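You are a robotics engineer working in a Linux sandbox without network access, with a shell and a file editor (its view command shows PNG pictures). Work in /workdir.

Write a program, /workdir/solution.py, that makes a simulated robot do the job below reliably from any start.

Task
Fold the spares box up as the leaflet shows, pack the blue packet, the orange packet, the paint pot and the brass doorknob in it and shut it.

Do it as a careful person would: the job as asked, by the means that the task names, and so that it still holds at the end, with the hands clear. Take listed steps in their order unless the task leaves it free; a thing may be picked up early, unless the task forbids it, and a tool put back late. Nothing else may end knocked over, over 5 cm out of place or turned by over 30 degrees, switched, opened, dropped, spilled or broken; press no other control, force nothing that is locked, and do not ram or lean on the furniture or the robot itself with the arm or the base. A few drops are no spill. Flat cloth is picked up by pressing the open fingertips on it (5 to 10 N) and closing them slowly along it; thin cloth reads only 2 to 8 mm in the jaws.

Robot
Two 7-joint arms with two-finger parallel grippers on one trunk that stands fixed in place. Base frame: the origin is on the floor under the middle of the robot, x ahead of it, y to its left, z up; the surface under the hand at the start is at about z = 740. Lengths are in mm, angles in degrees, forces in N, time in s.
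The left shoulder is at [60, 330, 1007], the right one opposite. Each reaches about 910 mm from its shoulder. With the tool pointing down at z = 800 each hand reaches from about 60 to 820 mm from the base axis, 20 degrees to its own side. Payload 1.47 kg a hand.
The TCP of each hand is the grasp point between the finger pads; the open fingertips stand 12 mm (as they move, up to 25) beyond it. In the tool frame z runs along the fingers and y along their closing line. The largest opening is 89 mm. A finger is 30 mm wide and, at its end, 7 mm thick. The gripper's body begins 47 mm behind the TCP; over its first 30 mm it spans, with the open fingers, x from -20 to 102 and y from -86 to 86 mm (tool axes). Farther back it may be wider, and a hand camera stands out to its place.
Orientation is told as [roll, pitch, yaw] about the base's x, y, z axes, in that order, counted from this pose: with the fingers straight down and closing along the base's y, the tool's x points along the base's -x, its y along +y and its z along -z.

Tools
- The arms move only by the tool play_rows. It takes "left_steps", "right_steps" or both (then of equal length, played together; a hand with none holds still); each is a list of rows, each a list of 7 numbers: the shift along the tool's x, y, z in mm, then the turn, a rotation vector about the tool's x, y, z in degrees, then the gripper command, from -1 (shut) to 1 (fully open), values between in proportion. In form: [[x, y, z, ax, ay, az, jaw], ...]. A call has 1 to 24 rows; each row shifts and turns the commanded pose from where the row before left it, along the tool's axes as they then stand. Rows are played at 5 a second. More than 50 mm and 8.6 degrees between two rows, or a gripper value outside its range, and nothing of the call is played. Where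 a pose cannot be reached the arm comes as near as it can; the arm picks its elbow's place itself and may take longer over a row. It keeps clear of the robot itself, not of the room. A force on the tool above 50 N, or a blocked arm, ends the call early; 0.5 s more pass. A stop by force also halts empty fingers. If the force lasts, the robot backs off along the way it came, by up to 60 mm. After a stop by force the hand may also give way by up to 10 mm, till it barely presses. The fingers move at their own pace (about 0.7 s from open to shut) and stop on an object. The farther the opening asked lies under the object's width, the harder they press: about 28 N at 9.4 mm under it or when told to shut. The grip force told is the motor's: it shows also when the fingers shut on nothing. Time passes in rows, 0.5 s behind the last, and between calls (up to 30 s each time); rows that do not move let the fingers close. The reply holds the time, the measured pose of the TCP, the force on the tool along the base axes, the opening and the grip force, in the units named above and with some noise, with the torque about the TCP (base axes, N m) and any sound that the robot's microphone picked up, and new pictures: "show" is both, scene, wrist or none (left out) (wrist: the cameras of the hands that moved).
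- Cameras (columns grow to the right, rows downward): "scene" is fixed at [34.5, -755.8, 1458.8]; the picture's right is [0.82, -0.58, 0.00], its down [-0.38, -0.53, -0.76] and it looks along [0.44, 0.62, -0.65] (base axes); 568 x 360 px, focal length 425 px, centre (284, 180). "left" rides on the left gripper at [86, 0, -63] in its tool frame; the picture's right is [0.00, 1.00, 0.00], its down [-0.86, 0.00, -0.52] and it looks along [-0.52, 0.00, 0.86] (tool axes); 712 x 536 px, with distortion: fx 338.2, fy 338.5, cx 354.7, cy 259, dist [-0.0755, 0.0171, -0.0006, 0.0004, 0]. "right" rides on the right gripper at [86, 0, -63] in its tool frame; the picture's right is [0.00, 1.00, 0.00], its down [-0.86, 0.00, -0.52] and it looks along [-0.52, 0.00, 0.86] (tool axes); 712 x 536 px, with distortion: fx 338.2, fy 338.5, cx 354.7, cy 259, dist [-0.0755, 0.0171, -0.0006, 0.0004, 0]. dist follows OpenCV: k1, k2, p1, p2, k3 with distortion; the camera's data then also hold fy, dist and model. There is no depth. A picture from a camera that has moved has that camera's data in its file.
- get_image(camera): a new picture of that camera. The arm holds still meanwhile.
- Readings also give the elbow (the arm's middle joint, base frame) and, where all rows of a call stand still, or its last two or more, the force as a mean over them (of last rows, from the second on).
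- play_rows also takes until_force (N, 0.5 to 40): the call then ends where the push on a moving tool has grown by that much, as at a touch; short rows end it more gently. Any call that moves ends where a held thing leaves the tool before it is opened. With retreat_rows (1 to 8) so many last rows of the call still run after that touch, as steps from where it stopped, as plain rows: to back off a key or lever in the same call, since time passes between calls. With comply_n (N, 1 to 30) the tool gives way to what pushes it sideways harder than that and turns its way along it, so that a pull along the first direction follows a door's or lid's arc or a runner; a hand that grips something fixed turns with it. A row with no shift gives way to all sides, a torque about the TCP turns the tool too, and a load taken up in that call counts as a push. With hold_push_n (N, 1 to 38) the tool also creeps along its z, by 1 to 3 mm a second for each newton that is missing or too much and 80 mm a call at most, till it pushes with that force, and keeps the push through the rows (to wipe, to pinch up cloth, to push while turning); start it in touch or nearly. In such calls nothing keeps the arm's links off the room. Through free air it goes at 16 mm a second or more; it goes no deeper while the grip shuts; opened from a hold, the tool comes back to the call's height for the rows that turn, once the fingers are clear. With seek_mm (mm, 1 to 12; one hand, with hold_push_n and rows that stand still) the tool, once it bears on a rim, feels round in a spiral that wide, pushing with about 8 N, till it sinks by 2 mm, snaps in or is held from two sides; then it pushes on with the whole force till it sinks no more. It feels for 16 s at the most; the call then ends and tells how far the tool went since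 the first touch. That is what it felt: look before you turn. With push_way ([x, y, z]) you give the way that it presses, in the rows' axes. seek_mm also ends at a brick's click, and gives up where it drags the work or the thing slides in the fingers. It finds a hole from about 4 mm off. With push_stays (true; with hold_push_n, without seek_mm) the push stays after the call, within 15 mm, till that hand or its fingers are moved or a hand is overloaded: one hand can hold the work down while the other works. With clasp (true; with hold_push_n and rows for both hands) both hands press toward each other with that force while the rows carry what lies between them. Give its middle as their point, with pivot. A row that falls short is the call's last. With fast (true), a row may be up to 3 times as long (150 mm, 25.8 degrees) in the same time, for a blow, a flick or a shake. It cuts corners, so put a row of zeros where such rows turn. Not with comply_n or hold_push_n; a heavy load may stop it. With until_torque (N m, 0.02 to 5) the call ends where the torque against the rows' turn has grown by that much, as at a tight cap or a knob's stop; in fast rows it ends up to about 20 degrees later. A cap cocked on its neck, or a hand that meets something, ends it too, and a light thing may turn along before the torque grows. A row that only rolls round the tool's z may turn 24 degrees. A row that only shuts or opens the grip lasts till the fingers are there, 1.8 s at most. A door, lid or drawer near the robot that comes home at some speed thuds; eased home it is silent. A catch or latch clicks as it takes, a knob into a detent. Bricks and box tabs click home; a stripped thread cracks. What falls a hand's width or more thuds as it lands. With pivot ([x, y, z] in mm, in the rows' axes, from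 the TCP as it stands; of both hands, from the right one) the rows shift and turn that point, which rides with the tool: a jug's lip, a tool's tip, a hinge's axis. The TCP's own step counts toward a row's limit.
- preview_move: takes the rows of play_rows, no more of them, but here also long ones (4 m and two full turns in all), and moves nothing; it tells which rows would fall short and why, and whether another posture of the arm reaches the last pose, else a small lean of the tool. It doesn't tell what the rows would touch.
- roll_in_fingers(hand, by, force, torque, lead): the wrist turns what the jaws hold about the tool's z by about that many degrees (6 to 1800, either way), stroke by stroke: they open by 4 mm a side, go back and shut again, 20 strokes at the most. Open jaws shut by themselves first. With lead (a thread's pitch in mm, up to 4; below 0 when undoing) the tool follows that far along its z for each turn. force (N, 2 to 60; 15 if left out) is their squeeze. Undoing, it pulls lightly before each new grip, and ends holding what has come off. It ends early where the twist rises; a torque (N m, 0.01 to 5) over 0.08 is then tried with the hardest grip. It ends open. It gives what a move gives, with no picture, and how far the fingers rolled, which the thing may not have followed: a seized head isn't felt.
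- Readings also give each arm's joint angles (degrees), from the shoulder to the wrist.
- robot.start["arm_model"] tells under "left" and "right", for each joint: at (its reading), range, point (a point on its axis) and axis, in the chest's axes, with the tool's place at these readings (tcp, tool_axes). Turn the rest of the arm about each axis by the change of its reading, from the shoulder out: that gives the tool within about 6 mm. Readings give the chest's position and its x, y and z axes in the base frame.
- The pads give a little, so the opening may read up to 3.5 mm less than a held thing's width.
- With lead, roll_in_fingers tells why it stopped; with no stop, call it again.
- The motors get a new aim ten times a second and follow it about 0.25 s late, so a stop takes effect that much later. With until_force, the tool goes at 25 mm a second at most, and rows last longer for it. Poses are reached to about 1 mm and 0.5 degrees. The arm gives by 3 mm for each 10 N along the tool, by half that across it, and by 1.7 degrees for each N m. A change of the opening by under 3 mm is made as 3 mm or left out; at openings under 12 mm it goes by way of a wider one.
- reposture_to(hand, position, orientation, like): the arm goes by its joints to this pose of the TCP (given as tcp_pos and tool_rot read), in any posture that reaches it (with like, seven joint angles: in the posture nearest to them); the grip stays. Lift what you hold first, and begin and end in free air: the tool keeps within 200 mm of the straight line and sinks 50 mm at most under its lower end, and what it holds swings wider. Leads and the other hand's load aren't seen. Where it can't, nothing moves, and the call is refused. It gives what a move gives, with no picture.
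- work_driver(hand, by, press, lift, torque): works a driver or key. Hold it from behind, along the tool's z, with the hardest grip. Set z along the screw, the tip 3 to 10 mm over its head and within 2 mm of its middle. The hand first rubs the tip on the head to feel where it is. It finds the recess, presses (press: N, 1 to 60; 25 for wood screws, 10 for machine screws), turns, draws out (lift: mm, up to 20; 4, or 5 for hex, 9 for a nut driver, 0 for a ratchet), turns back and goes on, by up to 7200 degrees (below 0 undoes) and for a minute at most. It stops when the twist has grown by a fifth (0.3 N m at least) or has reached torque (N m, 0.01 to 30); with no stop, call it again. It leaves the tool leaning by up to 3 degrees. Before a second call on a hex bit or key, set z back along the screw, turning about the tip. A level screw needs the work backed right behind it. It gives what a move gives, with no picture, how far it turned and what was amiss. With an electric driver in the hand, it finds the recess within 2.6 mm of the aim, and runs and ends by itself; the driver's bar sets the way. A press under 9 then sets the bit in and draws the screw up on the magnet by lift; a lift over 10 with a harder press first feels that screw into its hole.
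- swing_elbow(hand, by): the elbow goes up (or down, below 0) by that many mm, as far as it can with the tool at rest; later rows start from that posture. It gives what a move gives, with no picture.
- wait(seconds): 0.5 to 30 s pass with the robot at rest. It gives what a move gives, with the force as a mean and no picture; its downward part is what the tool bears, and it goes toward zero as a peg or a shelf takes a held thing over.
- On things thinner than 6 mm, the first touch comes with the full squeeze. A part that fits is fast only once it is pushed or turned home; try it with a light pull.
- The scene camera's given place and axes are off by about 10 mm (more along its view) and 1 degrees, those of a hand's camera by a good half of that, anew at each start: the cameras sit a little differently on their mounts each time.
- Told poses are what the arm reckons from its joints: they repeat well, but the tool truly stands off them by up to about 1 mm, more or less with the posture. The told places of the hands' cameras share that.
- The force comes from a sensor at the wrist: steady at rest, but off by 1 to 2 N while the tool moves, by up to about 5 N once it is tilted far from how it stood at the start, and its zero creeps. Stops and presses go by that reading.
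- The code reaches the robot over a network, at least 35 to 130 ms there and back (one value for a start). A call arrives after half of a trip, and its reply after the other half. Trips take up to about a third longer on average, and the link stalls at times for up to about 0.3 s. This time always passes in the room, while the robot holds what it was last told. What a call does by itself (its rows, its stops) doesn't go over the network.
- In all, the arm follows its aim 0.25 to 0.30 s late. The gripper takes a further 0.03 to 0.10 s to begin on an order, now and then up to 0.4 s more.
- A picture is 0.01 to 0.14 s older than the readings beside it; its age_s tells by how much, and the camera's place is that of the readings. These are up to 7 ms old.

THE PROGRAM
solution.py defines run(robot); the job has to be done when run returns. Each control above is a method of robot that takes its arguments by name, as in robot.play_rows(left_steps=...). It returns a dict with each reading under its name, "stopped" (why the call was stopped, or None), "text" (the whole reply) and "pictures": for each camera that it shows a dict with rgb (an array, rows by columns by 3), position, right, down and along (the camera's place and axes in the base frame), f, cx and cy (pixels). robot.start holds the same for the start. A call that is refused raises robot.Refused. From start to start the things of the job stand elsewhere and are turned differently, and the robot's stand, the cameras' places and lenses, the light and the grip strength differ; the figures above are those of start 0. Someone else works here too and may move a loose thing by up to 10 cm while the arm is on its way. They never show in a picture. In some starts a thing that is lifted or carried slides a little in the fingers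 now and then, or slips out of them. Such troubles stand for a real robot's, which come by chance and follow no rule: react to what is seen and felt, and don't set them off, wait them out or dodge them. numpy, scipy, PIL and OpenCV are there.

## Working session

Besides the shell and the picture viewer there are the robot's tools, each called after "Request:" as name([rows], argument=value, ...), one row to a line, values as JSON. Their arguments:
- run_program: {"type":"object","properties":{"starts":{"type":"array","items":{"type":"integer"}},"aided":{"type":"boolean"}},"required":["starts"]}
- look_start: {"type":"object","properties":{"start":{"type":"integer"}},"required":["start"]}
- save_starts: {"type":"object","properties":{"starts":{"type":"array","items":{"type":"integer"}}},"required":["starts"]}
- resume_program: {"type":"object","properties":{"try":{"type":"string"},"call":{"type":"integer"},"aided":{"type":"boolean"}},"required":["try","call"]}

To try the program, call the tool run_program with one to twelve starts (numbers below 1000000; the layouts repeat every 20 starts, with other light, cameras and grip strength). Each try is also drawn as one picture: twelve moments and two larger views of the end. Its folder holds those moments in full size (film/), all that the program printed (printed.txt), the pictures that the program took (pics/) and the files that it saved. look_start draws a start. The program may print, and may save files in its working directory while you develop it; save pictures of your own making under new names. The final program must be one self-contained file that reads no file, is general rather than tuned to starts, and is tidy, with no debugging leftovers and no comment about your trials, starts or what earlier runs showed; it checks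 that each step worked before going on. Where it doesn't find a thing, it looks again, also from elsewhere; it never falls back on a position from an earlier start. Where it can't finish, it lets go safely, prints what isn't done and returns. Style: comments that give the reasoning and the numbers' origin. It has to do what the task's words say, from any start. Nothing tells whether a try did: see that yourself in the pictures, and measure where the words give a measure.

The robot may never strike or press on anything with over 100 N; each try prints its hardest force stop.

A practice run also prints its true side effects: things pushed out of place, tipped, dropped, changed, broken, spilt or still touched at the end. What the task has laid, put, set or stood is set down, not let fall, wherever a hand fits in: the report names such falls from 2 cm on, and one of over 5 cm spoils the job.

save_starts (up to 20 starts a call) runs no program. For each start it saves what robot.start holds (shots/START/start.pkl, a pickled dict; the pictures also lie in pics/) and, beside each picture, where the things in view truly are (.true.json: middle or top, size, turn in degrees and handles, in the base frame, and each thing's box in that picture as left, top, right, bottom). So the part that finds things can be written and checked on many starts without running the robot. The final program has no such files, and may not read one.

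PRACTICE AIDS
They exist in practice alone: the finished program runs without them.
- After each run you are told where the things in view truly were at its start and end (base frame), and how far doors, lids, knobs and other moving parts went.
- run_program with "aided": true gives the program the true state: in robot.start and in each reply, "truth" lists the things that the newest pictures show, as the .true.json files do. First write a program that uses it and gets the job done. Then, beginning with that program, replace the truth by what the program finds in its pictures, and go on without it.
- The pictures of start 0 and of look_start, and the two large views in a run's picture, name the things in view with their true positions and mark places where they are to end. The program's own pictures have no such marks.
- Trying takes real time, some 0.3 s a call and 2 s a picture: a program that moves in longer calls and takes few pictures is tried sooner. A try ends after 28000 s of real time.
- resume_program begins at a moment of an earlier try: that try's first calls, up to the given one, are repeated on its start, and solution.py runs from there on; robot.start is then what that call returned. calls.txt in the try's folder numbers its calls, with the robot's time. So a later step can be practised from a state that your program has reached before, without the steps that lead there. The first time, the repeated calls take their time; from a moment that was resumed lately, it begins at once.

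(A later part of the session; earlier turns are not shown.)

View /workdir/a.png

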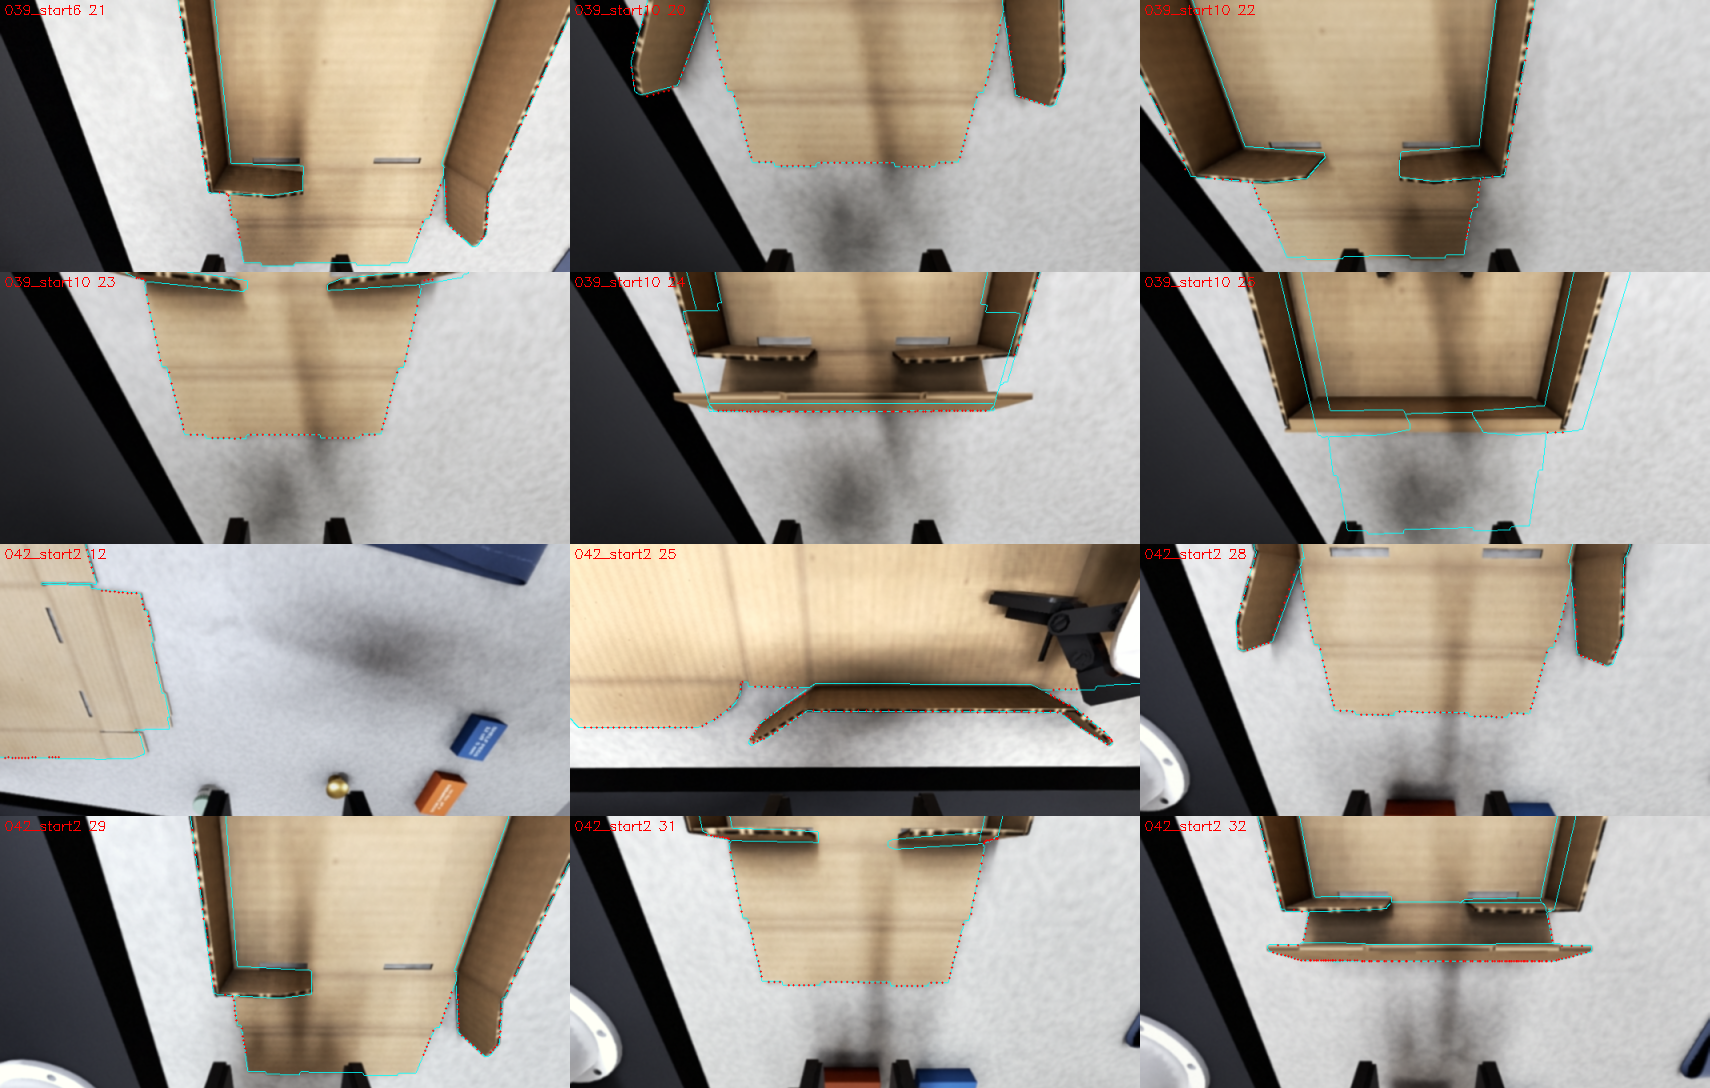

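```bash
cd /workdir && ls src dev runs | head -120 && cat src/a_core.py
```

```text
dev:
calls.py
ds.py
exp.sh
lay.py
lib0.py
lib1.py
mont.py
ortho.py
prim1.py
prim2.py
prim3.py
prim4.py
prim5.py
prim6.py
prytest.py
t1.py
t2.py
vt.py

runs:
002_start0
003_start4
004_start4
005_start4
006_start4
007_start4
008_start4
009_start4
010_start4
011_start4
012_start4
013_start4
014_start4
015_start4
016_start4
017_start4
018_start4
019_start4
020_start18
020_start24
020_start4
021_start4
022_start4
023_start4
024_start4
025_start4
026_start4
027_start12
027_start13
028_start4
029_start4
030_start4
031_start4
032_start4
033_start4
034_start4
035_start4
036_start4
037_start12
038_start12
038_start13
039_start10
039_start3
039_start6
040_start3
041_start3
042_start10
042_start13
042_start16
042_start2
042_start3
043_start16
044_start3
045_start3
046_start3
047_start3
048_start3
049_start3

src:
a_core.py
b_eyes.py
b_stub.py
c_job.py
d_run_dbg.py
exp.sh
"""Fold the spares box, pack the four things in it and shut it.

Lengths are in mm, angles in degrees, forces in N.  The box's own frame has its origin on the table under the
middle of the base, y toward the lid and x toward the side that is farther from the robot.
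"""
import re

import cv2
import numpy as np
from scipy.optimize import least_squares
from scipy.spatial.transform import Rotation

X, Y, Z = np.eye(3)
HANDS = ('left', 'right')
SHOULDER = {'left': np.array([60.0, 330.0]), 'right': np.array([60.0, -330.0])}
TABLE = 740.0
# A wrist nearer than about 170 mm to its own shoulder's axis meets the upper arm.
ARM_ROOM = 187.0
# A finger is 30 mm wide and 7 mm thick at its end; its nib, the last 2.7 mm, is set back from the pad's sides.
HALF_FINGER, FINGER_THICK, NIB = 15.0, 7.0, 2.2
FULL_OPEN = 89.0
# Arm and fingers give 1 mm to so many newtons across the tool.
GIVE = 1.8


class Trouble(Exception):
    """A step went wrong in a way that another go may mend."""


class GiveUp(Exception):
    """A step could not be done."""


def vec(*a):
    return np.array(a, float)


def unit(deg):
    return vec(np.cos(np.radians(deg)), np.sin(np.radians(deg)))


def turn(axis, deg):
    return Rotation.from_rotvec(np.radians(deg) * np.asarray(axis, float)).as_matrix()


def down(yaw):
    """The tool's axes with the fingers straight down.  The camera is at -x for yaw 0, at -y for 90, and so on."""
    return turn(Z, yaw) @ np.diag([-1.0, 1.0, -1.0])


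def tip_depth(width):
    """How far the fingertips stand beyond the TCP: they swing on 55 mm links, from 12 mm (open) to 25 mm."""
    return np.sqrt(55.0 ** 2 - (width / 2 - 9.0) ** 2) - 29.9


class Frame:
    """A place on the table with a heading."""

    def __init__(self, x, y, yaw):
        self.origin, self.yaw, self.axes = vec(x, y, TABLE), yaw, turn(Z, yaw)

    def world(self, p):
        return self.origin + np.asarray(p, float) @ self.axes.T

    def local(self, p):
        return (np.asarray(p, float) - self.origin) @ self.axes

    def child(self, x, y, yaw):
        return Frame(*self.world((x, y, 0))[:2], self.yaw + yaw)

    def aim(self, p, axes, width, edge=0.0):
        """The waypoint that puts the middle of the fingertips (moved by edge along the tool's x) at p."""
        axes = self.axes @ axes
        return self.world(p) - axes @ vec(edge, 0, tip_depth(width)), axes, width


WORLD = Frame(0, 0, 0)


class Arms:
    """Turns waypoints (TCP, tool axes, opening) into rows and keeps track of what was commanded."""

    def __init__(self, robot):
        self.robot, self.reply = robot, robot.start
        self.command = {}
        self.opening = {h: self.width(h) for h in HANDS}
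        self.holding = {}
        self.sync(*HANDS)

    def pose(self, hand):
        axes = Rotation.from_euler('xyz', self.reply[hand + '_tool_rot'], degrees=True).as_matrix() @ down(0)
        return vec(*self.reply[hand + '_tcp_pos']), axes

    def width(self, hand):
        return self.reply[hand + '_width']

    def force(self, hand):
        return vec(*self.reply[hand + '_wrist_force'])

    def tip(self, hand, edge=0.0):
        p, axes = self.pose(hand)
        return p + axes @ vec(edge, 0, tip_depth(self.width(hand)))

    def sync(self, *hands):
        for hand in hands:
            self.command[hand] = self.pose(hand)

    def shifted(self, hand, by=(0, 0, 0), width=None):
        p, axes = self.command[hand]
        return p + by, axes, self.opening[hand] if width is None else width

    @staticmethod
    def unpack(hand, p, axes):
        """Place, lean and yaw.  The last joint allows one turn, which begins at the bearing from the shoulder."""
        normal = np.cross(-Z, axes[:, 2])
        lean = normal * np.arctan2(np.linalg.norm(normal), -axes[2, 2]) / max(np.linalg.norm(normal), 1e-9)
        upright = Rotation.from_rotvec(-lean).as_matrix() @ axes
        yaw = np.degrees(np.arctan2(-upright[0, 1], upright[1, 1]))
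        dx, dy = p[:2] - SHOULDER[hand]
        bearing = np.degrees(np.arctan2(dy, dx)) - 10
        return np.r_[p, np.degrees(lean), bearing + (yaw - bearing) % 360]

    def plan(self, paths, step, swing, rows):
        """The rows of each hand, and for each row the number of the waypoint that it leads to."""
        plan, leads_to = {h: [] for h in paths}, []
        for k in range(max(map(len, paths.values()))):
            legs, count = {}, rows
            for hand, path in paths.items():
                p, axes, self.opening[hand] = path[min(k, len(path) - 1)]
                a = self.unpack(hand, *self.command[hand])
                d = self.unpack(hand, p, axes) - a
                legs[hand] = a, d
                count = max(count, np.linalg.norm(d[:3]) / step, np.linalg.norm(d[3:]) / swing)
            count = int(np.ceil(count - 1e-6))
            leads_to += [k] * count
            for hand, (a, d) in legs.items():
                jaw = float(np.clip(2 * self.opening[hand] / FULL_OPEN - 1, -1, 1))
                for i in range(1, count + 1):
                    q = a + d * i / count
                    (p0, axes0), axes = self.command[hand], turn(q[3:6], 1) @ down(q[6])
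                    twist = Rotation.from_matrix(axes0.T @ axes).as_rotvec(degrees=True)
                    plan[hand].append([*map(float, axes0.T @ (q[:3] - p0)), *map(float, twist), jaw])
                    self.command[hand] = q[:3], axes
        return plan, leads_to

    def move(self, step=40, swing=7.5, rows=1, left=None, right=None, carrying=False, **options):
        """Go through the waypoints, at least `rows` rows to each.  True if until_force ended it by a touch."""
        paths = {h: p if isinstance(p, list) else [p] for h, p in zip(HANDS, (left, right)) if p is not None}
        for _ in range(6):
            plan, leads_to = self.plan(paths, step, swing, rows)
            for first in range(0, len(leads_to), 24):
                steps = {h + '_steps': r[first:first + 24] for h, r in plan.items()}
                self.reply = self.robot.play_rows(**steps, **options)
                stop, text = self.reply['stopped'] or '', self.reply['text']
                if stop or 'out of reach' in text:
                    break
            else:
                return False
            self.sync(*paths)
            if 'as was asked' in stop:
                return True
            if 'held thing' not in stop or carrying:
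                raise Trouble(stop or re.search(r'.*out of reach.*', text).group())
            # Card that springs out from between the fingers also counts as a lost load: just go on.
            k = leads_to[first + int(re.search(r'row (\d+)', stop).group(1)) - 1]
            paths = {h: p[min(k, len(p) - 1):] for h, p in paths.items()}
        raise Trouble('the move keeps being stopped')

    def pause(self, hand, seconds, width=None):
        self.move(rows=round(5 * seconds), **{hand: self.shifted(hand, width=width)})

    def travel(self, clear=90, **goals):
        """Up till the fingertips are `clear` over the table, across, and down to the goals in free air."""
        paths = {}
        for hand, (p, axes, width) in goals.items():
            if self.holding.pop(hand, None):
                self.move(**{hand: self.shifted(hand, 30 * Z)})
                self.sync(hand)
            rise = max(0, TABLE + clear - self.tip(hand)[2])
            over = max(0, TABLE + clear - (p + axes[:, 2] * tip_depth(width))[2])
            paths[hand] = [self.shifted(hand, rise * Z), (p + over * Z, axes, width), (p, axes, width)]
            if not over:
                paths[hand].pop()
        self.move(48, **paths)
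        # In free air the tool is where it is told to be, so this takes out what earlier contacts left over.
        self.sync(*goals)

    def hold(self, hand, goal, push=25, against=(0, 0, 0)):
        """Press the work down on the table with one hand, and keep pressing."""
        p, axes, width = goal
        self.travel(**{hand: (p + 4 * Z, axes, width)})
        self.holding[hand] = push, self.force(hand)
        self.press(hand, vec(0, 0, 0), 6)
        self.brace(hand, against)

    def brace(self, hand, against):
        """Load the holding hand sideways against a coming push, so that its give doesn't let the card slide.

        Pressing with a leaning tool leaves a sideways force too."""
        lacking = self.force(hand) - self.holding[hand][1] - against
        self.press(hand, lacking * (1, 1, 0) / GIVE, 3)

    def press(self, hand, by, rows):
        way = [float(v) for v in self.command[hand][1].T @ -Z]
        self.move(rows=rows, hold_push_n=self.holding[hand][0], push_way=way, push_stays=True,
                  **{hand: self.shifted(hand, by)})
        self.sync(hand)

    def reposture(self):
        """Both arms elbow up over their own halves of the table, whichever way their wrists were wound."""
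        for hand, side in zip(HANDS, (1, -1)):
            self.reply = self.robot.reposture_to(hand=hand, position=[430, 250 * side, 1050], orientation=[0, 0, 180],
                                                 like=[12, -20, 0, 120, 0, 78, 12])
            self.sync(hand)
```

```bash
cd /workdir && cat src/c_job.py
```

```text
class Lever:
    """One hand turning one panel up about its crease.

    Its frame has the crease as the y axis and x (called u) pointing out along the flat panel.  The fingers stand
    side by side along the panel's edge and push with their narrow faces."""

    def __init__(self, arms, hand, frame, length, width, camera_in=True):
        self.arms, self.hand, self.frame, self.length, self.width = arms, hand, frame, length, width
        self.axes, self.edge = down(0 if camera_in else 180), HALF_FINGER * (1 if camera_in else -1)
        self.felt, self.pressed = vec(0, 0, 0), 4.5

    def at(self, u, z, lean=0, lead=0, lift=0):
        """The foremost of the fingertips' inner corners at u, the lowest at z; one finger leads and lifts by so many mm."""
        span = self.width + 8
        tilt = turn(Z, np.degrees(lead / span)) @ turn(X, np.degrees(lift / span)) @ turn(Y, lean)
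        p = vec(u + abs(lead) / 2, 0, z + lift / 2) + self.felt
        return self.frame.aim(p, tilt @ self.axes, self.width, self.edge)

    def move(self, path, *args, **options):
        return self.arms.move(*args, **{self.hand: path}, **options)

    def tip(self):
        return self.frame.local(self.arms.tip(self.hand, self.edge))

    def touch(self, goal, force):
        touched = self.move(goal, 1, until_force=force)
        self.arms.sync(self.hand)
        return touched

    def pry(self, push):
        """Get the fingertips 6 mm below the edge of a flat panel.

        No finger fits under 3 mm of card.  So one nib presses on the cut edge and lifts it by friction as the
        hand rocks; then the other finger, still down on the table, takes over with its pad, and the first comes
        down beside it.  Where the panel overhangs the table, both pads can simply lift it."""
        length, lead, lift = self.length, 2 * NIB, 5.5
        self.felt = vec(0, 0, 0)
        self.arms.travel(**{self.hand: self.at(length + 6, 6, 0, lead)})
        self.move(self.at(length + 6, 4, 0, lead))
        on_table = self.touch(self.at(length + 6, -4, 0, lead), 2.5)
        if on_table:
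            self.felt[2], z = self.tip()[2], 0
        else:
            lead, z = 0, -6
        self.move(self.at(length + 5, z, 0, lead))
        free = self.arms.force(self.hand)
        if not self.touch(self.at(length - 10, z, 0, lead), 4):
            raise Trouble('the edge is not felt')
        u = self.tip()[0] - lead / 2 - push / GIVE
        self.move(self.at(u, z, 0, lead), 2)
        lacking = push - (self.arms.force(self.hand) - free) @ self.frame.axes[:, 0]
        if lacking > 1:
            u -= min(3.5, lacking / 1.5)
            self.move(self.at(u, z, 0, lead), 2)
        if on_table:
            self.move(self.at(u, 0.3, 0, lead, lift), swing=2)
            self.move([self.at(u, 0.3, 0, -3, lift), self.at(u, 0.3, 0, -3), self.at(u, 0.3)], swing=2.5)
        else:
            self.move(self.at(u - 1, 2), 2)
        self.felt[0] = self.tip()[0] - length + 0.5
        self.pressed = self.tip()[0] - u

    def arc(self, angle):
        """The fingers behind the panel's edge when it stands at this angle.

        As soon as the table leaves room, they lean by 18 degrees so that their faces lift, and press in less."""
        corner = (0, HALF) + self.length * unit(angle) + HALF * unit(angle - 90)
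        lean = np.interp(angle, [60, 100], [18, 8]) if angle > 60 else np.interp(corner[1], [8.5, 16.7], [0, 18])
        overlap = np.interp(angle, [40, 70], [7.5, 9])
        press = np.interp(angle, [15, 35, 60], [self.pressed, 5.5, 4.5])
        face = max(90 - lean, angle)
        u, z = corner - overlap * unit(face) - press * unit(face - 90)
        return self.at(u, max(z, 0.7 + (2 * HALF_FINGER - NIB) * unit(lean)[1]), lean)

    def raise_to(self, start, top, push):
        """From where the panel stands (start) round to top."""
        if start < 20:
            self.pry(push)
            start = 12
        else:
            p, axes, width = self.arc(min(start, 80) - 8)
            self.arms.travel(**{self.hand: (p + 22 * self.frame.axes[:, 0], axes, width)})
            start = min(start, 80) - 8
        angles = [*np.arange(start, min(top, 66), 6), *np.arange(max(start, 68), top - 3, 9.4), top]
        self.move([self.arc(a) for a in angles])

    def crease(self, start, top, push):
        """Bend to top and hold: after 4 s a crease keeps 0.65 of its bend beyond 12 degrees."""
        self.raise_to(start, top, push)
        self.arms.pause(self.hand, 4.2)
        free = min(80, 0.65 * (top - 12) - 15)
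        u = self.length * unit(free)[0] + 16
        self.move([self.arc(a) for a in np.linspace(top - 12, free, 4)] + [self.at(u, 40, 5), self.at(u, 80)])


class Job:
    def __init__(self, robot):
        self.arms = Arms(robot)
        self.eyes = Eyes(robot, self.arms)
        self.doing = 'finding the blank'

    @property
    def box(self):
        return self.eyes.box

    def view(self, hand, x, y, z, yaw, width=50, panel=None):
        """Look at the box from this place in its frame; that renews its pose and measures the panel's angle."""
        self.arms.travel(**{hand: self.box.aim((x, y, z), down(yaw), width)})
        return self.eyes.watch(hand, panel)

    def hold(self, hand, y, lean, yaw, push=35, against=(0, 0, 0), z=CARD, width=40):
        """Hold the box down on its middle line; the wrist leans by `lean` toward the front, out of the way."""
        goal = self.box.aim((0, y, z + HALF_FINGER * abs(unit(lean)[1])), turn(X, lean) @ down(yaw), width)
        self.arms.hold(hand, goal, push, self.box.axes @ against)

    def brace(self, hand, against):
        self.arms.brace(hand, self.box.axes @ against)

    # ---- making room ----

    def workplace(self):
        """Where the blank is to lie: square, as near as the table allows, so that the hands stay clear of what
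        stands behind it, and so far to the right that the left wrist has room at the lid's near wing."""
        x = max(375, self.eyes.table_edge + 110)
        wrist = x - 228 - SHOULDER['left'][0]
        y = SHOULDER['left'][1] - WING_AT - np.sqrt(max(0, ARM_ROOM ** 2 - wrist ** 2))
        return Frame(x, min(y, 10), 0)

    def stages(self, goal):
        """The blank's way: it turns about its middle, as friction makes it, and then goes along the table."""
        middle = self.box.child(0, MIDDLE, 0)
        yaws = np.linspace(middle.yaw, 0, int(abs(middle.yaw) / 3) + 2)
        frames = [Frame(*middle.origin[:2], yaw).child(0, -MIDDLE, 0) for yaw in yaws]
        x, y, _ = frames[-1].origin
        # Friction at the pushing fingers lets it go up to 10 degrees aslant.
        far = abs(goal.origin[1] - y)
        end = np.clip(goal.origin[0], x - 0.17 * far, x + 0.17 * far), goal.origin[1]
        return frames + [Frame(*q, 0) for q in np.linspace((x, y), end, int(far / 22) + 2)]

    def in_the_way(self, p, goal):
        """Whether a thing at p would be met by the sliding blank, or by the fingers that work round it."""
        p = vec(*p[:2], TABLE)
        x, y, _ = goal.local(p)
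        return (abs(x) < 240 and y > -285) or any(
            (abs(x) < 185 and y > -240) or (abs(x) < 135 and y > -285)
            for x, y, _ in (frame.local(p) for frame in self.stages(goal)))

    def make_room(self, goal):
        self.doing = 'making room for the blank'
        for _ in range(12):
            things = self.eyes.things
            names = [n for n in things if self.in_the_way(things[n].origin, goal)]
            if not names:
                return
            name = min(names, key=lambda n: things[n].origin[1])
            others = [things[n].origin[:2] for n in things if n != name]
            spots = [vec(x, y) for x in np.arange(max(300, self.eyes.table_edge + 70), self.eyes.table_edge + 340, 15)
                     for y in np.arange(goal.origin[1] - 310, -600, -15)]
            spots = [s for s in spots if not self.in_the_way(s + (0, 20), goal)
                     and min(np.linalg.norm(s - o) for o in others) > 100 and self.eyes.is_bare(s)]
            if not spots:
                raise GiveUp('there is no free place for the ' + name)
            spot = min(spots, key=lambda s: np.linalg.norm(s - things[name].origin[:2]))
            try:
                self.carry(name, Frame(*spot, 180), 0, 45)
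            except Trouble as e:
                print('RETRY', name, str(e)[:80]); self.recover(); self.view('right', 0, -350, 250, 180)
        raise GiveUp('the things stay in the way')

    def shove(self, frames, width, slack, **edges):
        """Take the blank through these frames with the fingers' narrow faces, since their backs ride up on card.

        For each hand: a point on an edge, the heading of that edge's outward normal, and the tool's yaw."""
        def at(frame, gap, z):
            return {hand: frame.aim((*(p + (HALF_FINGER + gap) * unit(heading)), z), down(yaw), width)
                    for hand, (p, heading, yaw) in edges.items()}

        self.arms.travel(60, **at(frames[0], 9, 10))
        self.arms.move(4, **at(frames[0], 9, 0.7))
        path = [at(frame, slack, 0.7) for frame in frames[:1] + frames + frames[-1:] * 2] + [at(frames[-1], 8, 0.7)]
        self.arms.move(**{hand: [p[hand] for p in path] for hand in HANDS})
        self.arms.move(**at(frames[-1], 8, 60))
        self.eyes.box = frames[-1]

    def slide_blank(self, goal):
        """A pressing finger grips card no better than the table does, so the blank is pushed by its edges."""
        for _ in range(6):
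            self.arms.travel(left=self.box.aim((0, 230, 240), down(270), 80),
                             right=self.box.aim((0, -150, 240), down(270), 80))
            for hand in HANDS:
                self.eyes.watch(hand)
            x, y, _ = self.box.origin - goal.origin
            print('slide', round(x), round(y), round(self.box.yaw, 1), end='; ')
            if abs(self.box.yaw) > 4 or not -25 < y < 6:
                self.shove(self.stages(goal), 80, 2, left=((0, FLAP_Y + FLAP), 90, 270), right=((0, -195.5), 270, 270))
            elif abs(x) > 6 or abs(self.box.yaw) > 2:
                side = 1 if x > 0 else -1
                frames = [Frame(*q) for q in np.linspace([*self.box.origin[:2], self.box.yaw],
                                                         [goal.origin[0], self.box.origin[1], 0], 8)]
                heading = 90 - 74 * side
                self.shove(frames, 0, 0, left=((72 * side, 334), heading, heading),
                           right=((83 * side, -172), 90 - 90 * side, 180))
            else:
                return
        raise GiveUp('the blank does not slide into place')

    # ---- carrying ----

    def grip_yaw(self, name):
        thing = self.eyes.things[name]
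        length, width, _ = THINGS[name]
        yaws = np.arange(100, 281, 15) if length == width else 100 + (thing.yaw - 100) % 180 + vec(0)
        others = [t.origin for n, t in self.eyes.things.items() if n != name]

        def room(yaw):
            fingers = [Frame(*thing.origin[:2], yaw).world((0, s * (width / 2 + 16), 0)) for s in (-1, 1)]
            return min(75, min(np.linalg.norm(f - o) for f in fingers for o in others)) - abs(yaw - 180) / 100
        return max(yaws, key=room)

    def carry(self, name, place, floor, clear):
        """Take a thing by its narrow sides, carry it with its foot `clear` over the table and set it down."""
        arms, width = self.arms, THINGS[name][1]
        yaw = self.grip_yaw(name)
        arms.travel(right=Frame(*self.eyes.things[name].origin[:2], yaw).aim((35, 0, 110), down(0), width + 26))
        self.eyes.spot(name)
        yaw = self.grip_yaw(name)
        here = Frame(*self.eyes.things[name].origin[:2], yaw)
        arms.travel(right=here.aim((0, 0, 50), down(0), width + 26))
        # 4 mm under the width holds with 10 to 19 N, which the cartons bear.
        grip = width - 4
        low = here.aim((0, 0, 5), down(0), grip)[:2] + (width + 26,)
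        if arms.move(20, right=low, until_force=8):
            raise Trouble('the fingers came down on something')
        arms.pause('right', 1, grip)
        if arms.width('right') < width - 2.8:
            raise Trouble('the grip is empty')
        path = [here.aim((0, 0, 5 + clear), down(0), grip), place.aim((0, 0, 5 + clear), down(0), grip),
                place.aim((0, 0, floor + 13), down(0), grip)]
        arms.move(30, right=path, carrying=True)
        arms.move(2, right=place.aim((0, 0, floor + 1), down(0), grip), until_force=3)
        arms.sync('right')
        arms.pause('right', 0.6, width + 14)
        arms.move(right=arms.shifted('right', 75 * Z))
        self.eyes.things[name] = place

    # ---- folding ----

    def fold_side(self, side):
        panel = ('side', side)
        yaw = 90 - 90 * side
        self.view('left', 120 * side, 60, 130, yaw)
        self.brace('right', (-5 * side, 0, 0))
        Lever(self.arms, 'left', self.box.child(BASE_X * side, 20, yaw), WALL, 50).crease(0, 162, 7.5)
        return self.view('left', 100 * side, 60, 130, yaw, panel=panel)

    def fold_ear(self, hand, side, end):
        """Sweep the ear round with one finger, then squeeze it back against its side between both."""
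        box = self.box

        def at(out, along, width, z=17):
            return box.aim((side * (BASE_X + out + width / 2), end * (EAR_Y + along + HALF_FINGER), z), down(270), width)

        def behind(angle, radius, width):
            along, inward = radius * unit(angle) + HALF * unit(angle - 90)
            return at(np.interp(angle, [70, 100], [FINGER_THICK + 2, 0]) - inward, along, width)

        # Bending the side over has splayed the ear outward by up to 40 degrees.
        self.arms.travel(75, **{hand: at(56, 22, 0, 60)})
        sweep = [behind(a, 36, w) for a, w in zip(range(0, 121, 20), (0, 0, 18, 35, 52, 52, 52))]
        self.arms.move(24, **{hand: [at(56, 22, 0), at(30, 26, 0)] + sweep})
        top = 157
        squeeze = behind(top, 42, 42 * unit(top)[1] - HALF * unit(top)[0] + HALF)
        self.arms.move(rows=3, **{hand: squeeze})
        self.arms.pause(hand, 3.4)
        self.arms.move(**{hand: [behind(120, 36, 52)] * 2})
        self.arms.move(**{hand: [behind(90, 36, 52), at(-36, 24, 52), at(-36, 24, 52, 85)]})
        return self.view(hand, 45 * side, end * EAR_Y - 16, 110, 270, panel=('ear', side, end))

    def raise_front(self):
        """Stand the front wall up against the ears and push its upper part over them, to crease the wall's top."""
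        self.view('right', 0, -190, 130, 270, 30)
        lever = Lever(self.arms, 'right', self.box.child(0, -BASE_Y, -90), 100.4, 30)
        lever.raise_to(0, 84, 6.5)
        lever.felt[0] = 0
        over = [(0, RIM) + 43 * unit(90 + a) + HALF * unit(a) for a in (10, 25, 45, 65, 85)] + [(-58, 46), (-58, 35)]
        lever.move([lever.at(*p) for p in over], rows=4)
        self.arms.pause('right', 3)
        lever.move([lever.at(-55, 55), lever.at(-30, 95), lever.at(10, 120)], 20)
        return self.view('right', 0, -150, 130, 270, 44, panel=('front',))

    def roll_front(self):
        """Astride the front wall, draw the inner wall down and against the ears till its tabs are in the slots."""
        box, arms = self.box, self.arms

        def at(y, z, width):
            """The inner finger's pad at y from the front wall's crease."""
            return box.aim((0, y - BASE_Y - width / 2, z), down(180), width)

        arms.travel(125, right=at(-36, 125, 44))
        arms.move(15, right=[at(y, z, 44) for y, z in ((-50, 110), (-45, 80), (0, 78), (20, 70), (33, 54))])
        arms.move(rows=2, right=[at(y, z, y + 3) for y, z in ((38, 39), (38, 28), (35, 19), (30, 13), (27, 10))])
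        # The tabs scrape over the base on their way; a rising finger lifts them instead of jamming them.
        arms.move(rows=5, right=[at(y, z, y + 2) for y, z in ((23, 14), (19, 18), (15, 21), (11, 24), (7, 26))])
        arms.move(rows=6, right=at(3.4, 27, 0))
        arms.move(rows=5, right=at(3.4, 14, 0), until_force=30)
        arms.move(rows=3, right=at(23.4, 22, 40))
        arms.move(right=at(23.4, 75, 40))
        arms.move(rows=4, right=at(3.4, 60, 0))
        arms.move(3, right=at(3.4, 40, 0), until_force=25)
        arms.move(right=at(3.4, 75, 0))
        return self.view('right', 0, -110, 130, 270, panel=('front',))

    def fold_wing(self, side):
        yaw = 90 - 90 * side
        self.view('left', 120 * side, 260, 130, yaw, 40)
        self.brace('right', (-5 * side, 0, 0))
        Lever(self.arms, 'left', self.box.child(WING_X * side, WING_AT, yaw), 40.8, 40).crease(0, 163, 7.5)
        return self.view('left', 100 * side, 260, 130, yaw, panel=('wing', side))

    def fold_flap(self):
        """The flap is only half creased: springing against the inner wall, it is what keeps the lid shut."""
        self.view('left', 0, 320, 130, 270, 40)
        self.brace('right', (0, -5, 0))
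        Lever(self.arms, 'left', self.box.child(0, FLAP_Y, 90), FLAP, 40, False).crease(0, 108, 7.5)
        return self.view('left', 0, 320, 130, 270, panel=('flap',))

    # ---- shutting ----

    def shut(self):
        arms = self.arms
        self.view('left', 0, 300, 130, 90, 40)
        self.hold('right', -BASE_Y - 3.4, 10, 90, 28, z=RIM + HALF, width=60)
        reach = FLAP_Y - BASE_Y + HALF
        lever = Lever(arms, 'left', self.box.child(0, BASE_Y, 90), reach, 40)
        lever.pry(7.5)

        def under(angle, lean, overlap, press):
            edge = (0, HALF) + reach * unit(angle) + HALF * unit(angle - 90)
            return lever.at(*(edge - overlap * unit(max(90 - lean, angle)) - press * unit(-lean)), lean)

        def on_lid(angle, radius, lean):
            corner = min(0, 2 * HALF_FINGER * unit(-lean) @ unit(angle))
            return lever.at(*((0, RIM) + radius * unit(90 + angle) + (HALF - corner) * unit(angle)), lean)

        # Leaning far, the fingers carry the lid on their faces; pressed along itself it would buckle at its crease.
        lever.move([under(*q) for q in ((3, 8, 7, 5), (5, 24, 7.5, 4.5), (8, 42, 10, 3), (15, 50, 18, 0), (30, 50, 25, 0),
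                                        (45, 48, 25, 0), (60, 40, 25, 0), (75, 28, 25, 0))])
        lever.felt[0] = 0
        lever.move([on_lid(0, 140, 25), on_lid(22, 140, 30)], 20)
        arms.travel(62, right=self.box.aim((0, -200, 62), down(90), 60))
        arms.travel(right=self.box.aim((0, -200, 130), down(180), 60))
        lever.move([on_lid(*q) for q in ((40, 125, 40), (55, 100, 50), (68, 75, 50), (73, 70, 50))], 10)
        self.eyes.watch('right', ('lid',))

        def astride(y, z, lean, width):
            """The lower finger's pad at (y, z); the upper one is to rest on the lid."""
            return self.box.aim((0, *((y, z) + width / 2 * unit(lean))), turn(X, lean) @ down(180), width)

        arms.move(20, right=[astride(-150, 105, 25, 51), astride(-108, 95, 25, 51), astride(-104, 79, 25, 51)])
        lever.move([lever.at(-20, 110, 50), lever.at(25, 80, 50), lever.at(16, 38, 50)], 20)
        lever.move(lever.at(1, 38, 50), 4)
        arms.move(rows=5, right=[astride(-92, 74, 25, 51), astride(-79, 70, 25, 51), astride(-79, 59, 25, 52),
                                 astride(-79, 59, 25, 40), astride(-79, 59, 25, 29)])
        upper = (-79, 59) + 29 * unit(25)
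        arms.move(rows=3, right=[astride(*(upper - w * unit(8)), 8, w) for w in (29, 60)])
        arms.move(4, right=astride(*((upper[0], RIM + 0.5) - 60 * unit(8)), 8, 60), until_force=12)
        arms.pause('right', 4)
        arms.move(15, right=arms.shifted('right', 70 * Z))
        lever.move(lever.at(60, 60, 50))
        arms.travel(left=self.box.aim((0, 300, 200), down(90), 40))
        return self.view('right', -60, -100, 170, 180, panel=('lid',))

    def recover(self):
        self.arms.sync('right')
        self.arms.move(right=self.arms.shifted('right', 90 * Z, 80))

    def work(self):
        arms, eyes = self.arms, self.eyes
        arms.reposture()
        eyes.survey()
        goal = self.workplace()
        arms.travel(left=WORLD.aim((350, 380, 250), down(90), 40))
        self.make_room(goal)
        self.slide_blank(goal)
        arms.travel(right=self.box.aim((0, -150, 130), down(90), 40))
        self.view('left', 0, 150, 200, 90)
        self.hold('right', -40, 30, 90)
        for side in (1, -1):
            self.fold_side(side)
        for side in (-1, 1):
            self.fold_ear('left', side, 1)
        self.view('right', 0, -190, 130, 270)
        self.hold('left', 55, -30, 270)
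        for side in (-1, 1):
            self.fold_ear('right', side, -1)
        self.raise_front()
        self.hold('left', 0, -30, 270, 35)
        self.roll_front()
        self.view('left', 0, 300, 130, 90, 40)
        self.hold('right', 160, 42, 270)
        for side in (1, -1):
            self.fold_wing(side)
        self.fold_flap()
        arms.travel(left=self.box.aim((0, 380, 150), down(180), 40))
        self.view('right', 0, -60, 150, 270)
        for name, (x, y) in PLACES.items():
            for _ in range(3):
                try:
                    self.carry(name, self.box.child(x, y, 270), CARD, 60); break
                except Trouble as e:
                    print('RETRY', name, str(e)[:80]); self.recover(); self.view('right', 0, -350, 250, 180); self.view('right', 0, -40, 150, 270)
        self.view('right', 0, -40, 150, 270)
        self.shut()
```

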